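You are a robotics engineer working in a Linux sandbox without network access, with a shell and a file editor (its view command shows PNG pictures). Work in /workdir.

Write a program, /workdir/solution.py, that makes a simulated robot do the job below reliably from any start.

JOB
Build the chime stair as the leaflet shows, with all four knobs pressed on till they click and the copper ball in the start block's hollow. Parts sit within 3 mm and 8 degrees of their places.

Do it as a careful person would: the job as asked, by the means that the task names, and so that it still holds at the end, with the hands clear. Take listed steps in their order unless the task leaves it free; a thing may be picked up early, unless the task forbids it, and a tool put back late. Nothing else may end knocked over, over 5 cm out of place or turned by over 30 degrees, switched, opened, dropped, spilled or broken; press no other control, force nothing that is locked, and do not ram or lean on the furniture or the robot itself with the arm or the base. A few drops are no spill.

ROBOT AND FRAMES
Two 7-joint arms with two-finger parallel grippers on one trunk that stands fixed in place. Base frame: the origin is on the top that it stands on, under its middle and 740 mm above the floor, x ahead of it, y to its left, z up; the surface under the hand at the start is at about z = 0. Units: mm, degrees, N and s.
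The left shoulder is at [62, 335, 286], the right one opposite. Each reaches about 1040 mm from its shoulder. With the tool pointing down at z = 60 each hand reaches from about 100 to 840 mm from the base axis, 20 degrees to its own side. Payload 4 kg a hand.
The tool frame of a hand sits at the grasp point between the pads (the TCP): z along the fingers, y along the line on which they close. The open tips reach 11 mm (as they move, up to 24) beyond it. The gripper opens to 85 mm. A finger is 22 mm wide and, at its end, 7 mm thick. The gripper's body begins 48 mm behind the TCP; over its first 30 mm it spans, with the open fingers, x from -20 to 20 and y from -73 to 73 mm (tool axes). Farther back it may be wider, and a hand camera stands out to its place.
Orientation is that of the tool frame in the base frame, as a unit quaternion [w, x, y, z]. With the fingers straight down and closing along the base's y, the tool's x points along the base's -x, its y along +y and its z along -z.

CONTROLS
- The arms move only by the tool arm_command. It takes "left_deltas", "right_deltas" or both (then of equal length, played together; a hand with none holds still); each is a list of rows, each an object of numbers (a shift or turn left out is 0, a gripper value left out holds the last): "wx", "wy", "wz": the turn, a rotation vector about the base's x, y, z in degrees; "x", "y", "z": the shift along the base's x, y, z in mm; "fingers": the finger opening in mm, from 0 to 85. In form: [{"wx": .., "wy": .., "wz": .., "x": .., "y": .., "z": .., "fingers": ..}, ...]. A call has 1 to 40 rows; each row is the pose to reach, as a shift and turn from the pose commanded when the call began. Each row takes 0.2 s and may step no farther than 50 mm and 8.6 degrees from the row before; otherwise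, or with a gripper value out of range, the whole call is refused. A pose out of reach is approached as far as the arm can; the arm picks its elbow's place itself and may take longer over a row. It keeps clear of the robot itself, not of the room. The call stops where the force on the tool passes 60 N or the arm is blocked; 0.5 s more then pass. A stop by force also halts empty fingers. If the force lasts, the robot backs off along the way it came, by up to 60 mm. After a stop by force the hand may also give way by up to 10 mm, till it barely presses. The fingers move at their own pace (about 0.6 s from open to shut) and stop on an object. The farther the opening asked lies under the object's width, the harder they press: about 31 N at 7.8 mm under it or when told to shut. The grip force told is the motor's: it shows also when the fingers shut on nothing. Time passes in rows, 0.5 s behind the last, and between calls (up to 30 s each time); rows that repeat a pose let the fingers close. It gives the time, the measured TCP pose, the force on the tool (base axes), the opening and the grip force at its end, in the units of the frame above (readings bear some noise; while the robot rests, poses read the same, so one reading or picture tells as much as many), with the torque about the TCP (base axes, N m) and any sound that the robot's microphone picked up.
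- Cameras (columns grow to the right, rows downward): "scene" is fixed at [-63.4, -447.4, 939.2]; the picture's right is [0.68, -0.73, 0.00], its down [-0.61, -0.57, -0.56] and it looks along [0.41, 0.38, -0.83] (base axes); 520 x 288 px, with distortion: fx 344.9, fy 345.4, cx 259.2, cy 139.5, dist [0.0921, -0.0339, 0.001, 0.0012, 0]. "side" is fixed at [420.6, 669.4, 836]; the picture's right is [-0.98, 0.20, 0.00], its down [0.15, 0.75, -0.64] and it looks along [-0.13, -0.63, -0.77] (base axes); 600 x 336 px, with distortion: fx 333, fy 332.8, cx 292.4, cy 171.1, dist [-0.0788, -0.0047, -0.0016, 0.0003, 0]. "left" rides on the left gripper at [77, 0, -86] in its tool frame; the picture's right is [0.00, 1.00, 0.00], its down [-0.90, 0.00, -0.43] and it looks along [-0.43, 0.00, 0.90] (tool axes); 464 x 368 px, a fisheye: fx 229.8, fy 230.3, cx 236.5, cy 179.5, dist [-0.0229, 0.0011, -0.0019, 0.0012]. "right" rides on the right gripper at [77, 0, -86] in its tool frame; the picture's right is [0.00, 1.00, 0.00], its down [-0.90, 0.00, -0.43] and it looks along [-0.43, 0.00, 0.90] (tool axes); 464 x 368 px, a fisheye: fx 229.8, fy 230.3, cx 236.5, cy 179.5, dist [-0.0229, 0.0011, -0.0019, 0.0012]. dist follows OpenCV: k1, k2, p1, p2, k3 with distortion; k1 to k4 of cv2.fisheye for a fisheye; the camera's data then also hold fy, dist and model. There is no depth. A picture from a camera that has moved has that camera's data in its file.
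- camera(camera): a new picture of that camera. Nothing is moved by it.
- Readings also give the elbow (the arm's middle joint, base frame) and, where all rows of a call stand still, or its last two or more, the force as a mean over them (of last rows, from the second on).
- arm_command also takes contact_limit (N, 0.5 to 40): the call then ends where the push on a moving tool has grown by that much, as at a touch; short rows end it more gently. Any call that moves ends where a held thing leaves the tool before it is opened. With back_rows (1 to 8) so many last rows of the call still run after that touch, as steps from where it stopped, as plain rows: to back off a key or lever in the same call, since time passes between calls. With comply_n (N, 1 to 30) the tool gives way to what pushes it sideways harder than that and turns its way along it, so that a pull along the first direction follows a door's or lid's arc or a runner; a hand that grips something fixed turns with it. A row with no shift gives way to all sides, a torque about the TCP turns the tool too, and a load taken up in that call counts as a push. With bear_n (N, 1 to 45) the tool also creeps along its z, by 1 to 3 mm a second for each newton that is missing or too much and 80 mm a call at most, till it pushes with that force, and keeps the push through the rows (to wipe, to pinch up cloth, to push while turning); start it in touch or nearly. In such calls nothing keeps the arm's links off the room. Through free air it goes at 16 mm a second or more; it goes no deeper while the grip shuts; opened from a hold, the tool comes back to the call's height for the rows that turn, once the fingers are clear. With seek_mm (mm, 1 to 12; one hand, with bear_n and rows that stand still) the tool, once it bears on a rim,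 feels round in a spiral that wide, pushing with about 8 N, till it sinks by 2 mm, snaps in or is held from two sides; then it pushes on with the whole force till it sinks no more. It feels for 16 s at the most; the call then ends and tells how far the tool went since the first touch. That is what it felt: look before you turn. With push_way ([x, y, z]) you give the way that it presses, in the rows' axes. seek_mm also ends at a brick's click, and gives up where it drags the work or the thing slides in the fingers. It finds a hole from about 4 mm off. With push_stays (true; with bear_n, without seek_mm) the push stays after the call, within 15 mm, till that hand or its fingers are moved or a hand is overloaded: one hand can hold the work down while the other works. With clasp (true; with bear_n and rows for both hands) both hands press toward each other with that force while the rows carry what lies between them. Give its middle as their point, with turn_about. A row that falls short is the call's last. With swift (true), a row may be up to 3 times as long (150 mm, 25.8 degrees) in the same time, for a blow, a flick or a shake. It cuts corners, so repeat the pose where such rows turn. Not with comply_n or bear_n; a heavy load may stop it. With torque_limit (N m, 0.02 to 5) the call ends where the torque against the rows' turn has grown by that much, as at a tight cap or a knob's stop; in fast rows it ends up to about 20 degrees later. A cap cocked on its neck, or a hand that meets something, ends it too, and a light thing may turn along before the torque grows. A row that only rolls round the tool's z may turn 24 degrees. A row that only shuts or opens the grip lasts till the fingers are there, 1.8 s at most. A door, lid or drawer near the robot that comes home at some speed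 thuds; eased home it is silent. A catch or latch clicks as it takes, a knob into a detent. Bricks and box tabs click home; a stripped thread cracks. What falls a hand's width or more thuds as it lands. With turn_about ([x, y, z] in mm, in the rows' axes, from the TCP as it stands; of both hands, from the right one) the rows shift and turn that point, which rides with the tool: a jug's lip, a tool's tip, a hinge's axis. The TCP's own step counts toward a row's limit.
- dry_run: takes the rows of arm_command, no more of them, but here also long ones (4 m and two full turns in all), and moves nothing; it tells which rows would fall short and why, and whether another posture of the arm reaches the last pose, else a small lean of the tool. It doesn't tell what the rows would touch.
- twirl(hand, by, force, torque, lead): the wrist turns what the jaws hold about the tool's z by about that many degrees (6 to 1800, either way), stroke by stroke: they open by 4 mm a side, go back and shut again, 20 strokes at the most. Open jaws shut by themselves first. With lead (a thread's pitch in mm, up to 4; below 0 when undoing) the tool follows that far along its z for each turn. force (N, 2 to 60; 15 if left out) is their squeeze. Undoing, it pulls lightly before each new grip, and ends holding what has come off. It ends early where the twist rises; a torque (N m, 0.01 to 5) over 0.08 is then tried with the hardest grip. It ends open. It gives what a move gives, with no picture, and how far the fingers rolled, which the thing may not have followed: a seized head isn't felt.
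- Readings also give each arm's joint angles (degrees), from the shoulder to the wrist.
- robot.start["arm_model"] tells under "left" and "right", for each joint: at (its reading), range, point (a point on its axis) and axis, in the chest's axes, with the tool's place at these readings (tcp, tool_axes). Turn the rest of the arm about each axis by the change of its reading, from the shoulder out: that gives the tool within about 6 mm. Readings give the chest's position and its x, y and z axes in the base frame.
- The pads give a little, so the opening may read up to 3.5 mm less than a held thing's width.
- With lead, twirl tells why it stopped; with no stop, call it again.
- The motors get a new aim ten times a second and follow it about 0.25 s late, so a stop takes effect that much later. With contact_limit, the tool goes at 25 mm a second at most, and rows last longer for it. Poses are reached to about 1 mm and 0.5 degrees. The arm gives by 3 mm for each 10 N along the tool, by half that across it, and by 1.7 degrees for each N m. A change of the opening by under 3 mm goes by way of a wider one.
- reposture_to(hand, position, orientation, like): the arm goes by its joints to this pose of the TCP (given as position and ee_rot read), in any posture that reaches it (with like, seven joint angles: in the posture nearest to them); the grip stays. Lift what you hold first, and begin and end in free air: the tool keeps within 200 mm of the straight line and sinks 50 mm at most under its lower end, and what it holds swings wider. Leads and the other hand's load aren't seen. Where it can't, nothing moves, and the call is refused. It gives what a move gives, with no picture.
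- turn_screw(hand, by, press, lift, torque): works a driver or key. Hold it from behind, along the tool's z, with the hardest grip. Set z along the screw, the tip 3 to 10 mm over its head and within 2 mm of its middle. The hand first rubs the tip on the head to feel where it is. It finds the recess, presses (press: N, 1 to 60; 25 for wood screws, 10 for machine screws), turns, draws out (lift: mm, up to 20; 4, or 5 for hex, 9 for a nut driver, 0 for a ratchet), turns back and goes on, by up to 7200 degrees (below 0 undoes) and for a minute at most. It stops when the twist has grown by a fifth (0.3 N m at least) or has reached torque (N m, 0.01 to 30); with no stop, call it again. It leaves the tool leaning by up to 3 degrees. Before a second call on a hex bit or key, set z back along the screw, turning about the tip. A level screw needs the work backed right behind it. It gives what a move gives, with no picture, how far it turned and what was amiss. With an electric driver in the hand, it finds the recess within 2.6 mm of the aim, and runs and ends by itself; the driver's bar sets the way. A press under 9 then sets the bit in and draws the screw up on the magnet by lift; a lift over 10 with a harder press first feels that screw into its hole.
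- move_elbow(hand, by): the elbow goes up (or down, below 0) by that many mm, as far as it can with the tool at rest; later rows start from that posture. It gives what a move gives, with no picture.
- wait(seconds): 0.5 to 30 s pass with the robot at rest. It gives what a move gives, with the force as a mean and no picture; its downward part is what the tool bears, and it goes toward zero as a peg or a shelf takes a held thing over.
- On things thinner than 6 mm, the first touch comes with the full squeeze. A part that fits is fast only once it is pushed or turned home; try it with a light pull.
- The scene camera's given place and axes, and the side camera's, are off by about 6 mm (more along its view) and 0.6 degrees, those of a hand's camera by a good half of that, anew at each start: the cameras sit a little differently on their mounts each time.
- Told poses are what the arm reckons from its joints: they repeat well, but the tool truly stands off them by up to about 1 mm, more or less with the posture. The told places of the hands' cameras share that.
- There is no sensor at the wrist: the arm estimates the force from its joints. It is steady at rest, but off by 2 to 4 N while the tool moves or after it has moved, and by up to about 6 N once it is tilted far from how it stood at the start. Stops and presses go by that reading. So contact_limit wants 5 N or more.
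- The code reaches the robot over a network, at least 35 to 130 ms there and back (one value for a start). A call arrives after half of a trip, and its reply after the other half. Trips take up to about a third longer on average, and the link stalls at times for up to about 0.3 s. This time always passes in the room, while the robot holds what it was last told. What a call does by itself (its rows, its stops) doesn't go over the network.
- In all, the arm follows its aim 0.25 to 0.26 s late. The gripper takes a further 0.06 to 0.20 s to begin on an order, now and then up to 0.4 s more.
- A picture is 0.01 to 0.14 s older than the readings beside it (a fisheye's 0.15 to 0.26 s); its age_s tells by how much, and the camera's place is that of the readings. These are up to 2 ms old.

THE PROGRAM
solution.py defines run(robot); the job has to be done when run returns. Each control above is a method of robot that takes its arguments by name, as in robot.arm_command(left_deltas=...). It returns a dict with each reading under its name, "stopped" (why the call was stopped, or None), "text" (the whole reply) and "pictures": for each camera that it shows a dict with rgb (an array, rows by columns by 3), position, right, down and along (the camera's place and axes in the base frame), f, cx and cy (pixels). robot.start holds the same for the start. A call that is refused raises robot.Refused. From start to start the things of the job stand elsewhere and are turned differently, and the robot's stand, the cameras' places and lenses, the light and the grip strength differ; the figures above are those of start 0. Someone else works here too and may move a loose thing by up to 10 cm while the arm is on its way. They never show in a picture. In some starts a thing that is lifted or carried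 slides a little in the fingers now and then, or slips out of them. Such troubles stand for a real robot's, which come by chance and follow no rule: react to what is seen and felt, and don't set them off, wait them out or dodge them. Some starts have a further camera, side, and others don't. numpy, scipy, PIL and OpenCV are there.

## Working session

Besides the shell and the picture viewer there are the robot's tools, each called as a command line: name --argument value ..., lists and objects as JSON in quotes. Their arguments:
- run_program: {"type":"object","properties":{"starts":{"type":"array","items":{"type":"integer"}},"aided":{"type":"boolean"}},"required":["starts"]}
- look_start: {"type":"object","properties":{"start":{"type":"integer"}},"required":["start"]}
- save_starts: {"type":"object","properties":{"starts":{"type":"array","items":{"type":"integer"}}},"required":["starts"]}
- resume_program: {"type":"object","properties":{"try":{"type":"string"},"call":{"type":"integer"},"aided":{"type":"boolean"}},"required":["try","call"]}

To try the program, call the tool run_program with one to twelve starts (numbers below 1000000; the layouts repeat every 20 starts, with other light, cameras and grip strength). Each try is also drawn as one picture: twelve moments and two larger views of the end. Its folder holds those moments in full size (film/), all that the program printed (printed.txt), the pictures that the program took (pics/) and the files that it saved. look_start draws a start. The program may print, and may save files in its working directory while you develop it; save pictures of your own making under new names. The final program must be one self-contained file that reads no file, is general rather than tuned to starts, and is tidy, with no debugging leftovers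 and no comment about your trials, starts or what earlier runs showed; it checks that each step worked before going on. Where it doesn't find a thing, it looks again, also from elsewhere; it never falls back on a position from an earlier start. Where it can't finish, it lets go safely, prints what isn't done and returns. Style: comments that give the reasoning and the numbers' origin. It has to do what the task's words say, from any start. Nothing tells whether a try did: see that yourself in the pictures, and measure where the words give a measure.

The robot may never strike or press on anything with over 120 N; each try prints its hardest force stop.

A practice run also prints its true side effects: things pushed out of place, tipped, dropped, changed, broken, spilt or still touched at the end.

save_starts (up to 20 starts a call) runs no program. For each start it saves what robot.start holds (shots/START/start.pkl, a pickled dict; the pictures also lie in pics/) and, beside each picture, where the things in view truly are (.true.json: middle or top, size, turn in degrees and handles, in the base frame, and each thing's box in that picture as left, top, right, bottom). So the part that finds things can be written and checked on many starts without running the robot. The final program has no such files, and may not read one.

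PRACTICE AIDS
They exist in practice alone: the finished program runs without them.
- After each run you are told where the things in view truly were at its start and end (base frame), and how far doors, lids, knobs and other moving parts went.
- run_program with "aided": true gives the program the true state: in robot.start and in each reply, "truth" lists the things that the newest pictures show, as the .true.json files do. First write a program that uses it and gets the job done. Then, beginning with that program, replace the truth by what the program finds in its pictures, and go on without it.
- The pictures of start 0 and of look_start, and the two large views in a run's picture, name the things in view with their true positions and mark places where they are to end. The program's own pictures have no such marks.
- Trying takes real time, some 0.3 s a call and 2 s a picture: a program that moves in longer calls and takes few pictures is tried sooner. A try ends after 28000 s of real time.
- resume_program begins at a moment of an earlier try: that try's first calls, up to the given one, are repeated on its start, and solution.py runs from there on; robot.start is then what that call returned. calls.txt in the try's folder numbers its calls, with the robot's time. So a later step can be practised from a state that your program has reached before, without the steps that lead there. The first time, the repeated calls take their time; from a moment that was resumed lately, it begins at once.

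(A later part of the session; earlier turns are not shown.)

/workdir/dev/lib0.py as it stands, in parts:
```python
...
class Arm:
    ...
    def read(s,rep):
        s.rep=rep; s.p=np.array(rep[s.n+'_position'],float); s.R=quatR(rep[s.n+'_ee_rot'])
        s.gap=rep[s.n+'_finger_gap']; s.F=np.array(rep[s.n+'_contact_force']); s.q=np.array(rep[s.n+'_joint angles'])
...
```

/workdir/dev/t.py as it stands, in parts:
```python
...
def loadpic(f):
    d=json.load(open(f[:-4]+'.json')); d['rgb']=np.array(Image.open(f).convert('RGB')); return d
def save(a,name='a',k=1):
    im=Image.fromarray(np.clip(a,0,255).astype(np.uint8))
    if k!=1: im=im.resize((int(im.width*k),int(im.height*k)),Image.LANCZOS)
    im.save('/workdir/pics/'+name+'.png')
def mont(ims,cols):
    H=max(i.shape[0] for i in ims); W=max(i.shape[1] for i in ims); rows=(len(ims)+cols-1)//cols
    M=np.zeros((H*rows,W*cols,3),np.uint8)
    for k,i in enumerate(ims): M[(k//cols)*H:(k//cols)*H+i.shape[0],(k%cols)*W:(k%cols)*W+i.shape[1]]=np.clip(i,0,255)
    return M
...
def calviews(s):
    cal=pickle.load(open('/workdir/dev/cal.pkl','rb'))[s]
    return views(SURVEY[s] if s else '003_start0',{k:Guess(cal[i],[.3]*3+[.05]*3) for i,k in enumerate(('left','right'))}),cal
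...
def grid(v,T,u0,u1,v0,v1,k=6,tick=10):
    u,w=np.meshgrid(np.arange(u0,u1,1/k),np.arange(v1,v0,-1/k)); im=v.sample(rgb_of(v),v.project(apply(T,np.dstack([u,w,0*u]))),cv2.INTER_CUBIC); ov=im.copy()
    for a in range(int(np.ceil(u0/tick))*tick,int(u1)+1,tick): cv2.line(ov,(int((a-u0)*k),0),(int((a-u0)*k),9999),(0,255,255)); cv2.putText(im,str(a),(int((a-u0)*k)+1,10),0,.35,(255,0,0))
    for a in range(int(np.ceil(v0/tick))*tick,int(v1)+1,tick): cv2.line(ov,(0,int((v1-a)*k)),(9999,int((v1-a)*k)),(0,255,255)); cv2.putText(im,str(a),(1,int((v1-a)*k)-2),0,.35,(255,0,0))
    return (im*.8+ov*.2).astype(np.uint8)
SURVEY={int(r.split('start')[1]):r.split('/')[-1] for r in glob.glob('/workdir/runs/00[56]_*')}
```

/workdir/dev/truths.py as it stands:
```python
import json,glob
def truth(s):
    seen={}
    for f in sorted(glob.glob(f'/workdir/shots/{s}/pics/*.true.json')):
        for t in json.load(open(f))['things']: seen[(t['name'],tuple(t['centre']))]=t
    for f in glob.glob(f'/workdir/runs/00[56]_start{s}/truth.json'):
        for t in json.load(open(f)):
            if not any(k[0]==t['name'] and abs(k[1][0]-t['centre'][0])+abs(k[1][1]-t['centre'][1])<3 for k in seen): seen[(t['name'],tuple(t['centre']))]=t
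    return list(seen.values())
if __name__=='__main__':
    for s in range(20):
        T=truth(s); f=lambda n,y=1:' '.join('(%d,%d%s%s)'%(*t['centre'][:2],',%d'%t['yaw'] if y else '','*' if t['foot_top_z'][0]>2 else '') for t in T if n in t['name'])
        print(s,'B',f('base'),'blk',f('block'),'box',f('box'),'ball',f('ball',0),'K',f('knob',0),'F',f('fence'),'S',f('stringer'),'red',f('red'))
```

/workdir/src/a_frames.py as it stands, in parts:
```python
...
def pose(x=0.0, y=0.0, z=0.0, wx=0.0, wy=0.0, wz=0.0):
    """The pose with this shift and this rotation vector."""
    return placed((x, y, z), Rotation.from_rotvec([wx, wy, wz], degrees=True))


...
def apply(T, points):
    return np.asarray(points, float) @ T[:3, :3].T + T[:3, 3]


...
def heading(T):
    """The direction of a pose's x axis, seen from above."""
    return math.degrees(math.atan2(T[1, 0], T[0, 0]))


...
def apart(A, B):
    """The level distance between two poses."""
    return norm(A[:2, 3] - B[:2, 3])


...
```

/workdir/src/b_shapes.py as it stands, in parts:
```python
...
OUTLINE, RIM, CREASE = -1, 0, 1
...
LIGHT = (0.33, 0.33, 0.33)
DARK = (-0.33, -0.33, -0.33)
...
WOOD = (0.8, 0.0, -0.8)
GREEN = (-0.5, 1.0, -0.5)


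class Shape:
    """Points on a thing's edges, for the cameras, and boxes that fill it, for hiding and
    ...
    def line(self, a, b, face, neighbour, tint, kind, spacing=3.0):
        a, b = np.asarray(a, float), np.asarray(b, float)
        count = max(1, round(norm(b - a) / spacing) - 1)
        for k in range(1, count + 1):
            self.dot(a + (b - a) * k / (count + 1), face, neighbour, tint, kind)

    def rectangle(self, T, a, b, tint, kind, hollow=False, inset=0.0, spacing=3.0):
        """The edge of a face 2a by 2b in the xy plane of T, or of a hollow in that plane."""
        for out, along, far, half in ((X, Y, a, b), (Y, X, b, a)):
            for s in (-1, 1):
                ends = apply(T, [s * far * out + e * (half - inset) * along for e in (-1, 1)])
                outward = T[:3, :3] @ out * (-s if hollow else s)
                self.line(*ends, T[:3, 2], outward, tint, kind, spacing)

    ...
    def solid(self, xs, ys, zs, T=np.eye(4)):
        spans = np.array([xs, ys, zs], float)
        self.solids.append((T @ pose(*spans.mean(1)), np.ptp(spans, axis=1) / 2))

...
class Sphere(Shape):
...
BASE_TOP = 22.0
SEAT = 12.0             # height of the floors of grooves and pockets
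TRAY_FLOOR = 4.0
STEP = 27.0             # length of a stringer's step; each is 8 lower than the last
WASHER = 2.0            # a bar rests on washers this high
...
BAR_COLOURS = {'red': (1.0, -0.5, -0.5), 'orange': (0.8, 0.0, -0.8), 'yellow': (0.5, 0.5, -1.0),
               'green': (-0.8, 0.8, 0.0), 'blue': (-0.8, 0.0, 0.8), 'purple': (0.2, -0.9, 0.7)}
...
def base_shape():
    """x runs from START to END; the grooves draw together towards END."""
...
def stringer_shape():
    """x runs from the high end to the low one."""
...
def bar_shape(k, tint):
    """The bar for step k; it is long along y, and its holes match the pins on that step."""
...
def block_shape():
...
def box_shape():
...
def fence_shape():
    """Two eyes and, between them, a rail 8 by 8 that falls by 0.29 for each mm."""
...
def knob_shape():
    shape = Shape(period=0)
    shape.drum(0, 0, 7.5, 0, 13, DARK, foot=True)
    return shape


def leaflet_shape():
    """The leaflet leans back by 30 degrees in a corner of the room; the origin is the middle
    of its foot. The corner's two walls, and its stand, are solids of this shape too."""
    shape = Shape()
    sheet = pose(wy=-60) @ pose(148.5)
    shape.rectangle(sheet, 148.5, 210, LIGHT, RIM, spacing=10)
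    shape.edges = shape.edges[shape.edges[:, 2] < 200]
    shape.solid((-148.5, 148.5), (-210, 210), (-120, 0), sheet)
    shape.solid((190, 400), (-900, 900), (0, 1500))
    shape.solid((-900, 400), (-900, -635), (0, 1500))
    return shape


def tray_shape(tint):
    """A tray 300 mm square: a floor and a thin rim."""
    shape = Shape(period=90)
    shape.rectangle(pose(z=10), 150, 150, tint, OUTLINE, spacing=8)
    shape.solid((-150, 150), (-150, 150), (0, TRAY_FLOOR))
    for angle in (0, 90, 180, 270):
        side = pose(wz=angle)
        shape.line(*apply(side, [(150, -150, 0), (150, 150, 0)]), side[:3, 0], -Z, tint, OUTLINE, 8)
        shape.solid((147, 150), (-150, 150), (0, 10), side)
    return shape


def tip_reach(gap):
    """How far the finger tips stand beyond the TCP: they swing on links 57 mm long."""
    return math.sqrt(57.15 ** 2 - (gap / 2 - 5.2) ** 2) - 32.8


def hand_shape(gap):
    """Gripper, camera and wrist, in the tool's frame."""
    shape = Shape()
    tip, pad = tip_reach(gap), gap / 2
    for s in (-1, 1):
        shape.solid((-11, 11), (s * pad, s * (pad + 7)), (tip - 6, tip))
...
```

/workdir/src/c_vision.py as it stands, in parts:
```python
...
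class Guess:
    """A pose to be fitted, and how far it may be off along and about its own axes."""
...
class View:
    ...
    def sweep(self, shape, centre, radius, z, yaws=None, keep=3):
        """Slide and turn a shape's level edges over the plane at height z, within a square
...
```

View /workdir/pics/a.png

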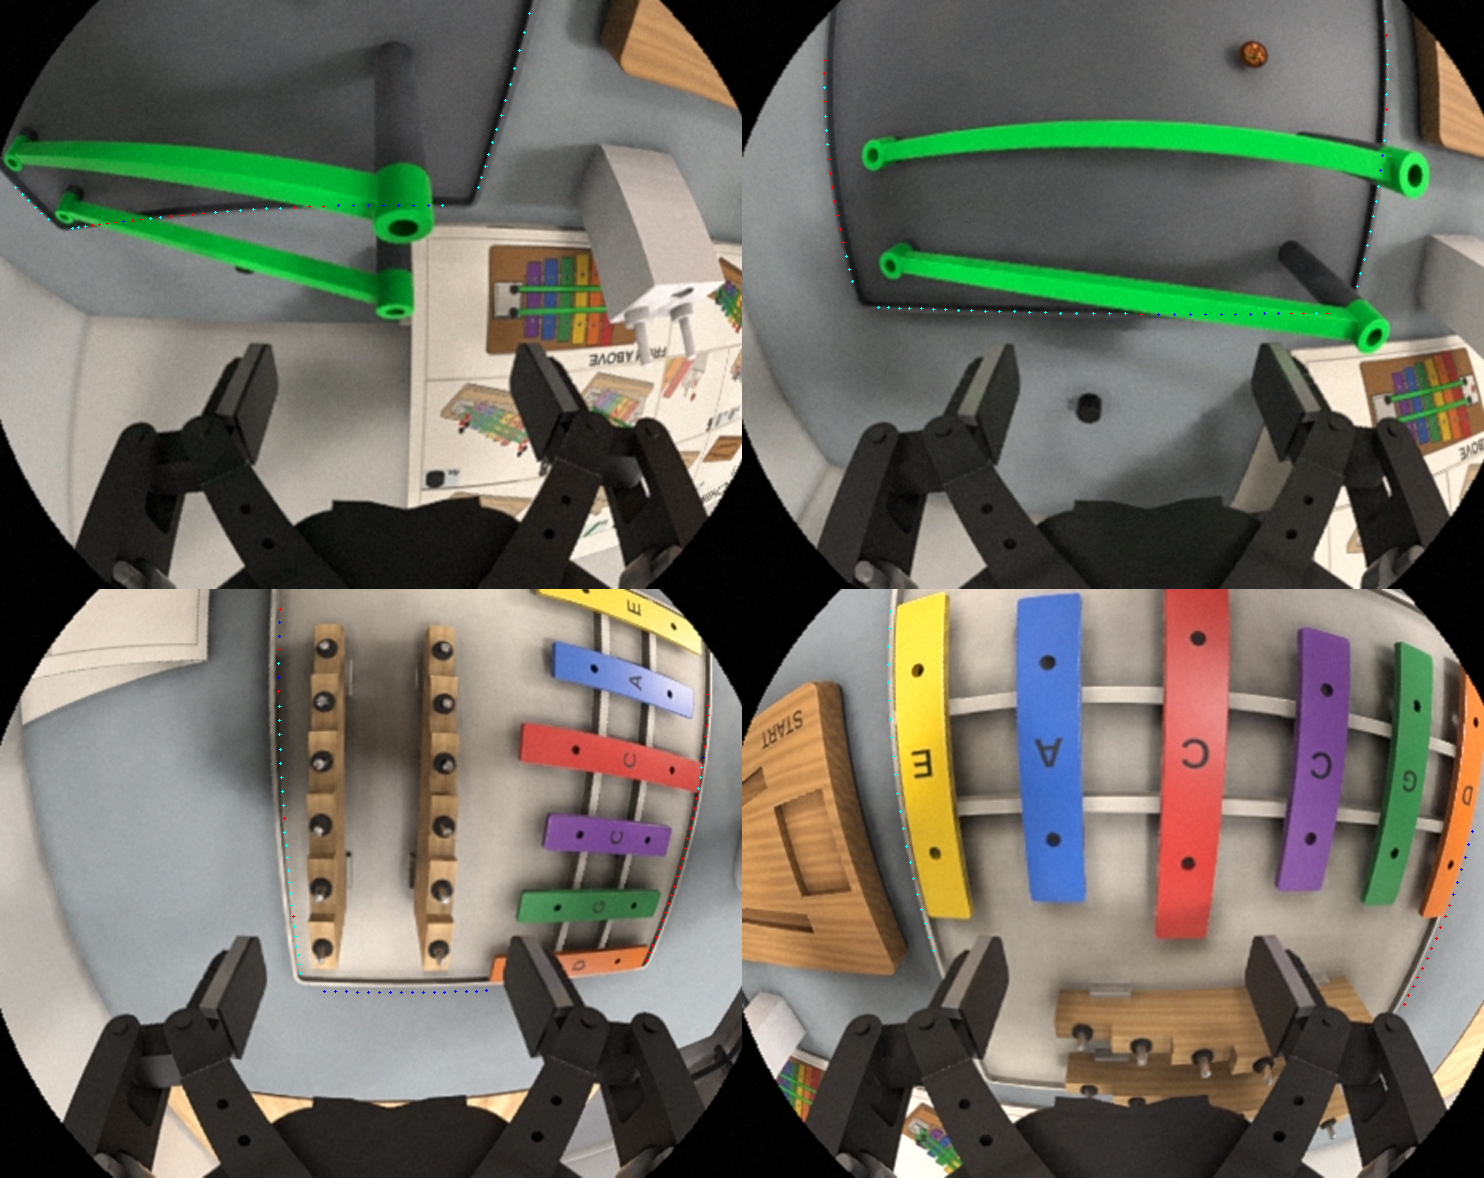

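```bash
cd /workdir && python3 - <<'E'
p='/workdir/src/b_shapes.py'; s=open(p).read()
a=s.index('def leaflet_shape'); b=s.index('def tip_reach')
s=s[:a]+'''def leaflet_shape():
    """An A3 sheet on a wedge that leans it back by 30 degrees; the origin is its foot."""
    shape = Shape()
    sheet = pose(wy=-60) @ pose(148.5)
    shape.rectangle(sheet, 148.5, 210, LIGHT, RIM, spacing=10)
    shape.edges = shape.edges[shape.edges[:, 2] < 200]
    shape.solid((-148.5, 148.5), (-210, 210), (-120, 0), sheet)
    shape.solid((90, 200), (-210, 210), (0, 150))
    return shape


def corner_shape():
    """The table's far right corner, where two walls meet it."""
    shape = Shape()
    shape.line((-550, 0, 0), (0, 0, 0), Z, -Y, TABLE, RIM, 12)
    shape.line((0, 0, 0), (0, 400, 0), Z, X, TABLE, RIM, 12)
    shape.solid((0, 300), (-300, 1500), (0, 1500))
    shape.solid((-1000, 300), (-300, 0), (0, 1500))
    return shape


def tray_shape(a, b, tint):
    """A tray 2a by 2b: a floor and a thin rim."""
    shape = Shape(period=180)
    shape.rectangle(pose(z=TRAY_RIM), a, b, tint, OUTLINE, inset=6, spacing=8)
    shape.solid((-a, a), (-b, b), (0, TRAY_FLOOR))
    for angle, far, half in ((0, a, b), (90, b, a), (180, a, b), (270, b, a)):
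        side = pose(wz=angle)
        foot = apply(side, [(far, 6 - half, 0), (far, half - 6, 0)])
        shape.line(*foot, side[:3, 0], -Z, tint, OUTLINE, 8)
        shape.solid((far - 3, far), (-half, half), (0, TRAY_RIM), side)
    return shape


'''+s[b:]
s=s.replace("SEAT = 12.0 ","SEAT = 16.0 ").replace("TRAY_FLOOR = 4.0\n","TRAY_FLOOR, TRAY_RIM = 4.0, 10.5\n")
s=s.replace("GREEN = (-0.5, 1.0, -0.5)\n","GREEN = (-0.5, 1.0, -0.5)\nCOPPER = (1.0, -0.2, -0.8)\nTABLE = (-2.0, 0.0, 2.0)\n")
open(p,'w').write(s)
E
cat > /tmp/v.py <<'E'
exec(open('/workdir/dev/t.py').read())
kinds={'stringer':(stringer_shape(),4,2),'block':(block_shape(),2,1),'box':(box_shape(),2,1),'fence':(fence_shape(),10,2),'knob':(knob_shape(),2,4),'ball':(Sphere(6.5,COPPER),2,1)}
for k,(n,t) in enumerate(BAR_COLOURS.items()): kinds[n]=(bar_shape(k,t),13,1)
kinds['dark']=(tray_shape(148.5,143,DARK),0,1); kinds['white']=(tray_shape(143,143,LIGHT),0,1); kinds['corner']=(corner_shape(),0,1)
LF=leaflet_shape(); B=base_shape()
for s in [int(a) for a in sys.argv[2:]] or sorted(SURVEY):
    V,c=calviews(s); others=[(LF,c[3]),(B,c[2])]; line=[]
    for name in sys.argv[1].split(','):
        sh,z,n=kinds[name]; t=time.time(); res=[]
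        vs=[V[i] for i in ((0,7) if name in BAR_COLOURS or name in('stringer','white') else (0,1,2,12))]
        tr=[x for x in truth(s) if name in x['name'] and (name!='red' or 'bar' in x['name'])]
        for v in vs:
            ctr=apply(v.tool,[0,0,0])[:2]
            for T in v.sweep(sh,ctr if name!='corner' else (700,-550),300,z,keep=n+2,yaws=(0,) if name=='corner' else None):
                best=None
                for flip in ((0,90,180,270) if name in('block','box') else (0,180) if name in('stringer','fence') else (0,90) if name=='dark' else (0,)):
                    g=Guess(T@pose(wz=flip),[5,5,2 if z==2 else .7,.2,.2,5]); r=fit(vs,[(sh,g)],others)[0]
                    if best is None or r[0]>best[0]: best=(r[0],r[1],g.T)
                res.append(best)
        res.sort(key=lambda a:-a[0]); out=[]
        for r in res:
            if all(apart(r[2],o[2])>10 for o in out): out.append(r)
        txt=[]
        for r in out[:n+1+(name=='knob')]:
            m=[x for x in tr if norm(r[2][:2,3]-x['centre'][:2])<5]
            txt.append('%.2f/%d'%r[:2]+('=%.1f'%norm(r[2][:2,3]-m[0]['centre'][:2])+(',%.0f'%((heading(r[2])-m[0]['yaw']+sh.period/2)%sh.period-sh.period/2) if sh.period else '') if m else '(%d,%d)'%tuple(r[2][:2,3])))
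        line.append(name+' '+' '.join(txt)+' %.1fs'%(time.time()-t))
    print(s,' | '.join(line))
E
cp /tmp/v.py dev/t_detect.py; (python3 dev/t_detect.py block,box,ball,knob > /tmp/o1 &  python3 dev/t_detect.py stringer,fence,dark,white,corner > /tmp/o2; wait); cat /tmp/o1 /tmp/o2
```

```text
1 block 0.61/518=2.0,-1 0.42/160(285,362) 9.3s | box 0.62/612=1.6,-0 0.46/174(289,197) 5.9s | ball 0.41/41=4.1 0.32/41(506,-209) 0.2s | knob 0.78/88=1.2 0.75/88=1.1 0.74/96=1.6 0.67/71(481,-213) 0.59/24(409,231) 0.58/96(140,-328) 0.5s
2 block 0.63/562=1.3,-0 0.41/78(238,373) 9.9s | box 0.64/544=1.4,-0 0.43/195(259,114) 6.0s | ball 0.35/46=4.7 0.00/0(626,39) 0.2s | knob 0.90/64=1.7 0.69/96=1.4 0.62/51(551,-270) 0.40/32(465,200) 0.38/96(210,-344) 0.33/24(412,197) 0.4s
3 block 0.50/56(226,392) 0.39/182(274,346) 9.5s | box 0.84/466=2.0,1 0.54/35(349,-24) 5.7s | ball 0.38/50(338,-382) 0.15/52(433,-223) 0.2s | knob 0.97/96(579,-290) 0.93/96=1.1 0.92/96=1.4 0.89/24=1.6 0.71/75(481,-212) 0.66/32(402,396) 0.4s
4 block 0.74/458=0.5,0 0.33/199(272,109) 9.6s | box 0.66/400=0.4,0 0.36/178(299,108) 5.8s | ball 0.74/16=2.3 0.29/16(234,95) 0.2s | knob 0.97/96=0.6 0.96/64=1.0 0.94/96=0.6 0.90/88=0.5 0.61/69(481,-312) 0.51/64(189,-195) 0.4s
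5 block 0.74/555=0.4,0 0.52/76(229,359) 9.2s | box 0.77/10=0.2,178 0.40/203(200,141) 5.5s | ball 0.62/5(164,391) 0.54/23=1.6 0.2s | knob 0.97/90=1.0 0.96/64(264,-559) 0.90/96=1.1 0.85/50=1.9 0.71/32(355,360) 0.68/17(240,382) 0.4s
7 block 0.72/296=0.5,0 0.38/206(278,292) 9.1s | box 0.83/584=1.1,0 0.48/51(390,27) 5.5s | ball 0.54/23=4.0 0.23/42(418,-440) 0.2s | knob 0.96/64=0.2 0.92/88=1.0 0.92/96(581,-294) 0.84/48=0.4 0.55/48(413,-169) 0.48/20(435,50) 0.4s
8 block 0.73/556=1.8,0 0.50/64(228,410) 8.9s | box 0.80/604=2.2,0 0.46/104(234,448) 5.5s | ball 0.50/33=4.7 0.37/44(374,-377) 0.2s | knob 0.96/64=2.1 0.94/48=1.9 0.89/63=2.3 0.89/89=2.3 0.77/32(352,471) 0.71/32(354,449) 0.4s
9 block 0.76/548=1.1,1 0.56/57(315,32) 8.9s | box 0.76/182=0.6,1 0.47/134(319,36) 5.5s | ball 0.66/26=2.7 0.42/4(540,-27) 0.2s | knob 0.96/64=1.6 0.91/29=1.3 0.78/96(608,-217) 0.75/80=1.0 0.73/64(189,-79) 0.65/32(425,466) 0.4s
10 block 0.73/323=2.2,0 0.49/15(611,9) 8.9s | box 0.71/598=2.3,0 0.50/25(630,10) 5.5s | ball 0.70/27=3.3 0.35/49(438,-198) 0.2s | knob 0.96/64=1.8 0.92/96(299,-332) 0.91/32=1.4 0.87/80=1.1 0.72/48(548,-19) 0.66/32(407,498) 0.4s
13 block 0.74/296=1.2,1 0.34/143(269,355) 8.9s | box 0.76/529=1.1,0 0.39/177(322,189) 6.0s | ball 0.45/41=4.4 0.30/42(501,-207) 0.2s | knob 0.94/96=2.3 0.92/96=1.0 0.91/96=2.7 0.65/48=1.4 0.63/72(479,-211) 0.58/42(542,-135) 0.4s
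16 block 0.78/577=0.9,-0 0.53/61(424,492) 9.5s | box 0.79/561=0.7,-0 0.42/103(344,34) 5.9s | ball 0.57/55=4.3 0.26/40(502,-106) 0.2s | knob 0.96/64=0.2 0.93/96=1.0 0.89/24=0.1 0.66/32(405,450) 0.66/64(190,-96) 0.63/71(481,-111) 0.4s
17 block 0.81/454=0.5,-0 0.35/120(407,-153) 9.4s | box 0.86/501=0.7,0 0.34/175(300,94) 5.6s | ball 0.84/16=1.6 0.37/16(235,85) 0.2s | knob 0.94/66=0.9 0.90/64=1.2 0.88/64(184,-468) 0.87/88=0.6 0.66/73(481,-312) 0.59/24(420,156) 0.4s
18 block 0.70/613=2.1,-1 0.52/73(232,395) 8.7s | box 0.84/572=1.4,0 0.45/147(191,57) 5.4s | ball 0.44/49(397,-258) 0.19/44(195,-181) 0.2s | knob 0.97/96=1.0 0.95/96=1.1 0.94/48=1.5 0.94/64=0.8 0.74/32(358,444) 0.74/32(358,462) 0.4s
19 block 0.74/206=1.1,0 0.43/92(224,341) 8.8s | box 0.81/403=1.0,0 0.35/198(267,321) 5.5s | ball 0.61/15=3.1 0.41/24(355,116) 0.2s | knob 0.96/64(171,-454) 0.95/56=0.3 0.89/24=0.7 0.81/61=0.3 0.66/32(397,348) 0.64/80(481,-311) 0.4s
1 stringer 0.78/452=0.9,1 0.77/478=0.9,1 0.49/426(410,287) 2.8s | fence 0.70/464=0.7,-0 0.69/476=0.4,-0 0.50/480(480,-320) 3.4s | dark 0.71/328(364,-310) 0.57/132(391,-28) 1.0s | white 0.75/215(350,311) 0.66/210(349,282) 0.4s | corner 0.89/40(735,-765) 0.87/34(735,-789) 0.2s
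2 stringer 0.76/422=0.8,0 0.73/456=0.1,0 0.50/411(462,256) 2.6s | fence 0.76/461=1.1,-0 0.64/474=0.8,-0 0.54/465(425,-320) 3.1s | dark 0.88/338(364,-309) 0.54/341(387,-309) 1.0s | white 0.58/16(240,-57) 0.44/209(259,277) 0.4s | corner 0.78/89(733,-636) 0.70/42(733,-765) 0.2s
3 stringer 0.78/444=1.1,-0 0.72/476=0.9,-0 0.52/416(403,281) 2.6s | fence 0.94/479=0.5,-0 0.90/465=0.4,-0 0.63/473(482,-299) 3.3s | dark 0.87/333(365,-310) 0.54/339(382,-306) 1.1s | white 0.66/213(340,300) 0.41/124(357,117) 0.4s | corner 0.82/42(733,-778) 0.77/36(733,-802) 0.2s
4 stringer 0.76/465=2.1,-0 0.73/480=1.7,-0 0.53/482(454,273) 2.7s | fence 0.84/463=0.4,-0 0.75/476=0.3,-0 0.52/458(427,-398) 3.5s | dark 0.82/329(365,-409) 0.49/282(365,-369) 1.0s | white 0.84/231(341,228) 0.52/127(369,48) 0.4s | corner 0.84/100(733,-729) 0.56/45(536,-264) 0.2s
5 stringer 0.82/450=0.8,-0 0.81/453=0.7,-0 0.60/388(358,238) 2.7s | fence 0.85/454=0.5,-0 0.81/466=0.4,-0 0.56/49(539,-32) 3.2s | dark 0.85/333(314,-359) 0.57/291(314,-332) 1.0s | white 0.71/216(301,259) 0.64/22(634,16) 0.4s | corner 0.84/35(681,-826) 0.68/95(682,-680) 0.2s
7 stringer 0.73/459=0.7,-0 0.67/476=0.7,-0 0.47/438(479,222) 2.6s | fence 0.89/464=0.8,-0 0.82/476=1.0,-0 0.57/459(427,-349) 3.3s | dark 0.85/333(365,-359) 0.56/144(387,37) 1.0s | white 0.66/225(365,247) 0.48/119(364,64) 0.4s | corner 0.81/107(735,-682) 0.53/101(735,-707) 0.2s
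8 stringer 0.83/451=1.1,0 0.83/479=0.3,0 0.57/455(356,401) 2.6s | fence 0.83/451=2.1,-1 0.80/449=2.0,-1 0.57/457(363,-299) 3.3s | dark 0.82/336(301,-288) 0.51/118(310,365) 1.1s | white 0.45/215(303,361) 0.43/32(206,26) 0.4s | corner 0.82/106(680,-581) 0.74/41(679,-746) 0.2s
9 stringer 0.65/456=1.0,1 0.61/476=1.6,0 0.43/439(422,431) 2.7s | fence 0.90/459=0.6,0 0.87/471=0.6,0 0.63/454(427,-199) 3.1s | dark 0.78/352(364,-211) 0.60/114(378,114) 1.0s | white 0.50/176(358,573) 0.46/146(367,215) 0.4s | corner 0.77/147(735,-531) 0.69/48(734,-694) 0.2s
10 stringer 0.78/303=0.4,-0 0.72/310=0.9,-0 0.43/327(455,517) 2.4s | fence 0.90/375=0.5,0 0.85/403=0.2,0 0.66/365(426,-100) 3.1s | dark 0.88/311(364,-110) 0.84/46(407,536) 1.0s | white 0.76/148(339,524) 0.54/160(321,656) 0.4s | corner 0.74/157(732,-431) 0.44/155(731,-457) 0.2s
13 stringer 0.76/447=0.5,-0 0.69/478=0.7,-0 0.53/426(408,287) 2.5s | fence 0.80/464=0.7,0 0.72/478=0.8,0 0.59/460(426,-299) 3.0s | dark 0.90/332(364,-310) 0.59/334(376,-310) 1.0s | white 0.46/131(362,125) 0.30/208(259,271) 0.4s | corner 0.88/109(735,-629) 0.78/43(735,-774) 0.2s
16 stringer 0.69/428=0.5,-0 0.66/459=0.9,-0 0.43/388(403,360) 2.5s | fence 0.93/471=0.6,-0 0.91/456=0.6,0 0.66/459(481,-199) 3.0s | dark 0.86/352(365,-209) 0.57/354(365,-225) 1.0s | white 0.39/140(353,198) 0.31/146(365,209) 0.4s | corner 0.84/52(732,-658) 0.84/46(733,-681) 0.2s
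17 stringer 0.90/449=0.5,0 0.88/470=0.5,0 0.57/482(469,247) 2.4s | fence 0.87/478=0.1,-0 0.83/465=0.3,-0 0.55/468(426,-420) 3.1s | dark 0.80/294(365,-409) 0.60/140(397,-62) 1.0s | white 0.56/116(367,28) 0.44/16(672,-41) 0.4s | corner 0.84/90(733,-730) 0.66/74(526,-264) 0.2s
18 stringer 0.86/448=0.1,-0 0.83/457=0.3,-0 0.63/404(361,320) 2.4s | fence 0.97/332=1.1,-0 0.76/500=1.5,-0 0.66/332(300,-158) 3.1s | dark 0.84/349(311,-274) 0.62/348(311,-299) 1.0s | white 0.53/207(305,348) 0.46/209(265,348) 0.4s | corner 0.80/37(686,-769) 0.78/152(684,-583) 0.2s
19 stringer 0.85/471=1.4,0 0.83/467=0.9,-0 0.55/465(457,222) 2.4s | fence 0.90/466=0.6,0 0.85/473=0.6,0 0.56/465(482,-399) 3.0s | dark 0.82/325(365,-409) 0.51/308(365,-426) 1.0s | white 0.75/54(670,-35) 0.55/128(369,54) 0.4s | corner 0.96/97(733,-730) 0.60/92(734,-761) 0.2s
```

```bash
cd /workdir && cat > /tmp/v.py <<'E'
exec(open('/workdir/dev/t.py').read())
ims=[cv2.resize(loadpic('start0/pics/000_side.png')['rgb'],None,fx=1.3,fy=1.3),cv2.resize(loadpic('shots/11/pics/000_scene.png')['rgb'],None,fx=1.5,fy=1.5)]
V,c=calviews(8)
for i in (4,5,9,10): ims.append(grid(V[i],pose(),-100,290,-150,150,k=2,tick=50))
save(mont(ims,2)[:,:],'a',.8)
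E
python3 /tmp/v.py
```

```text
(no output)
```

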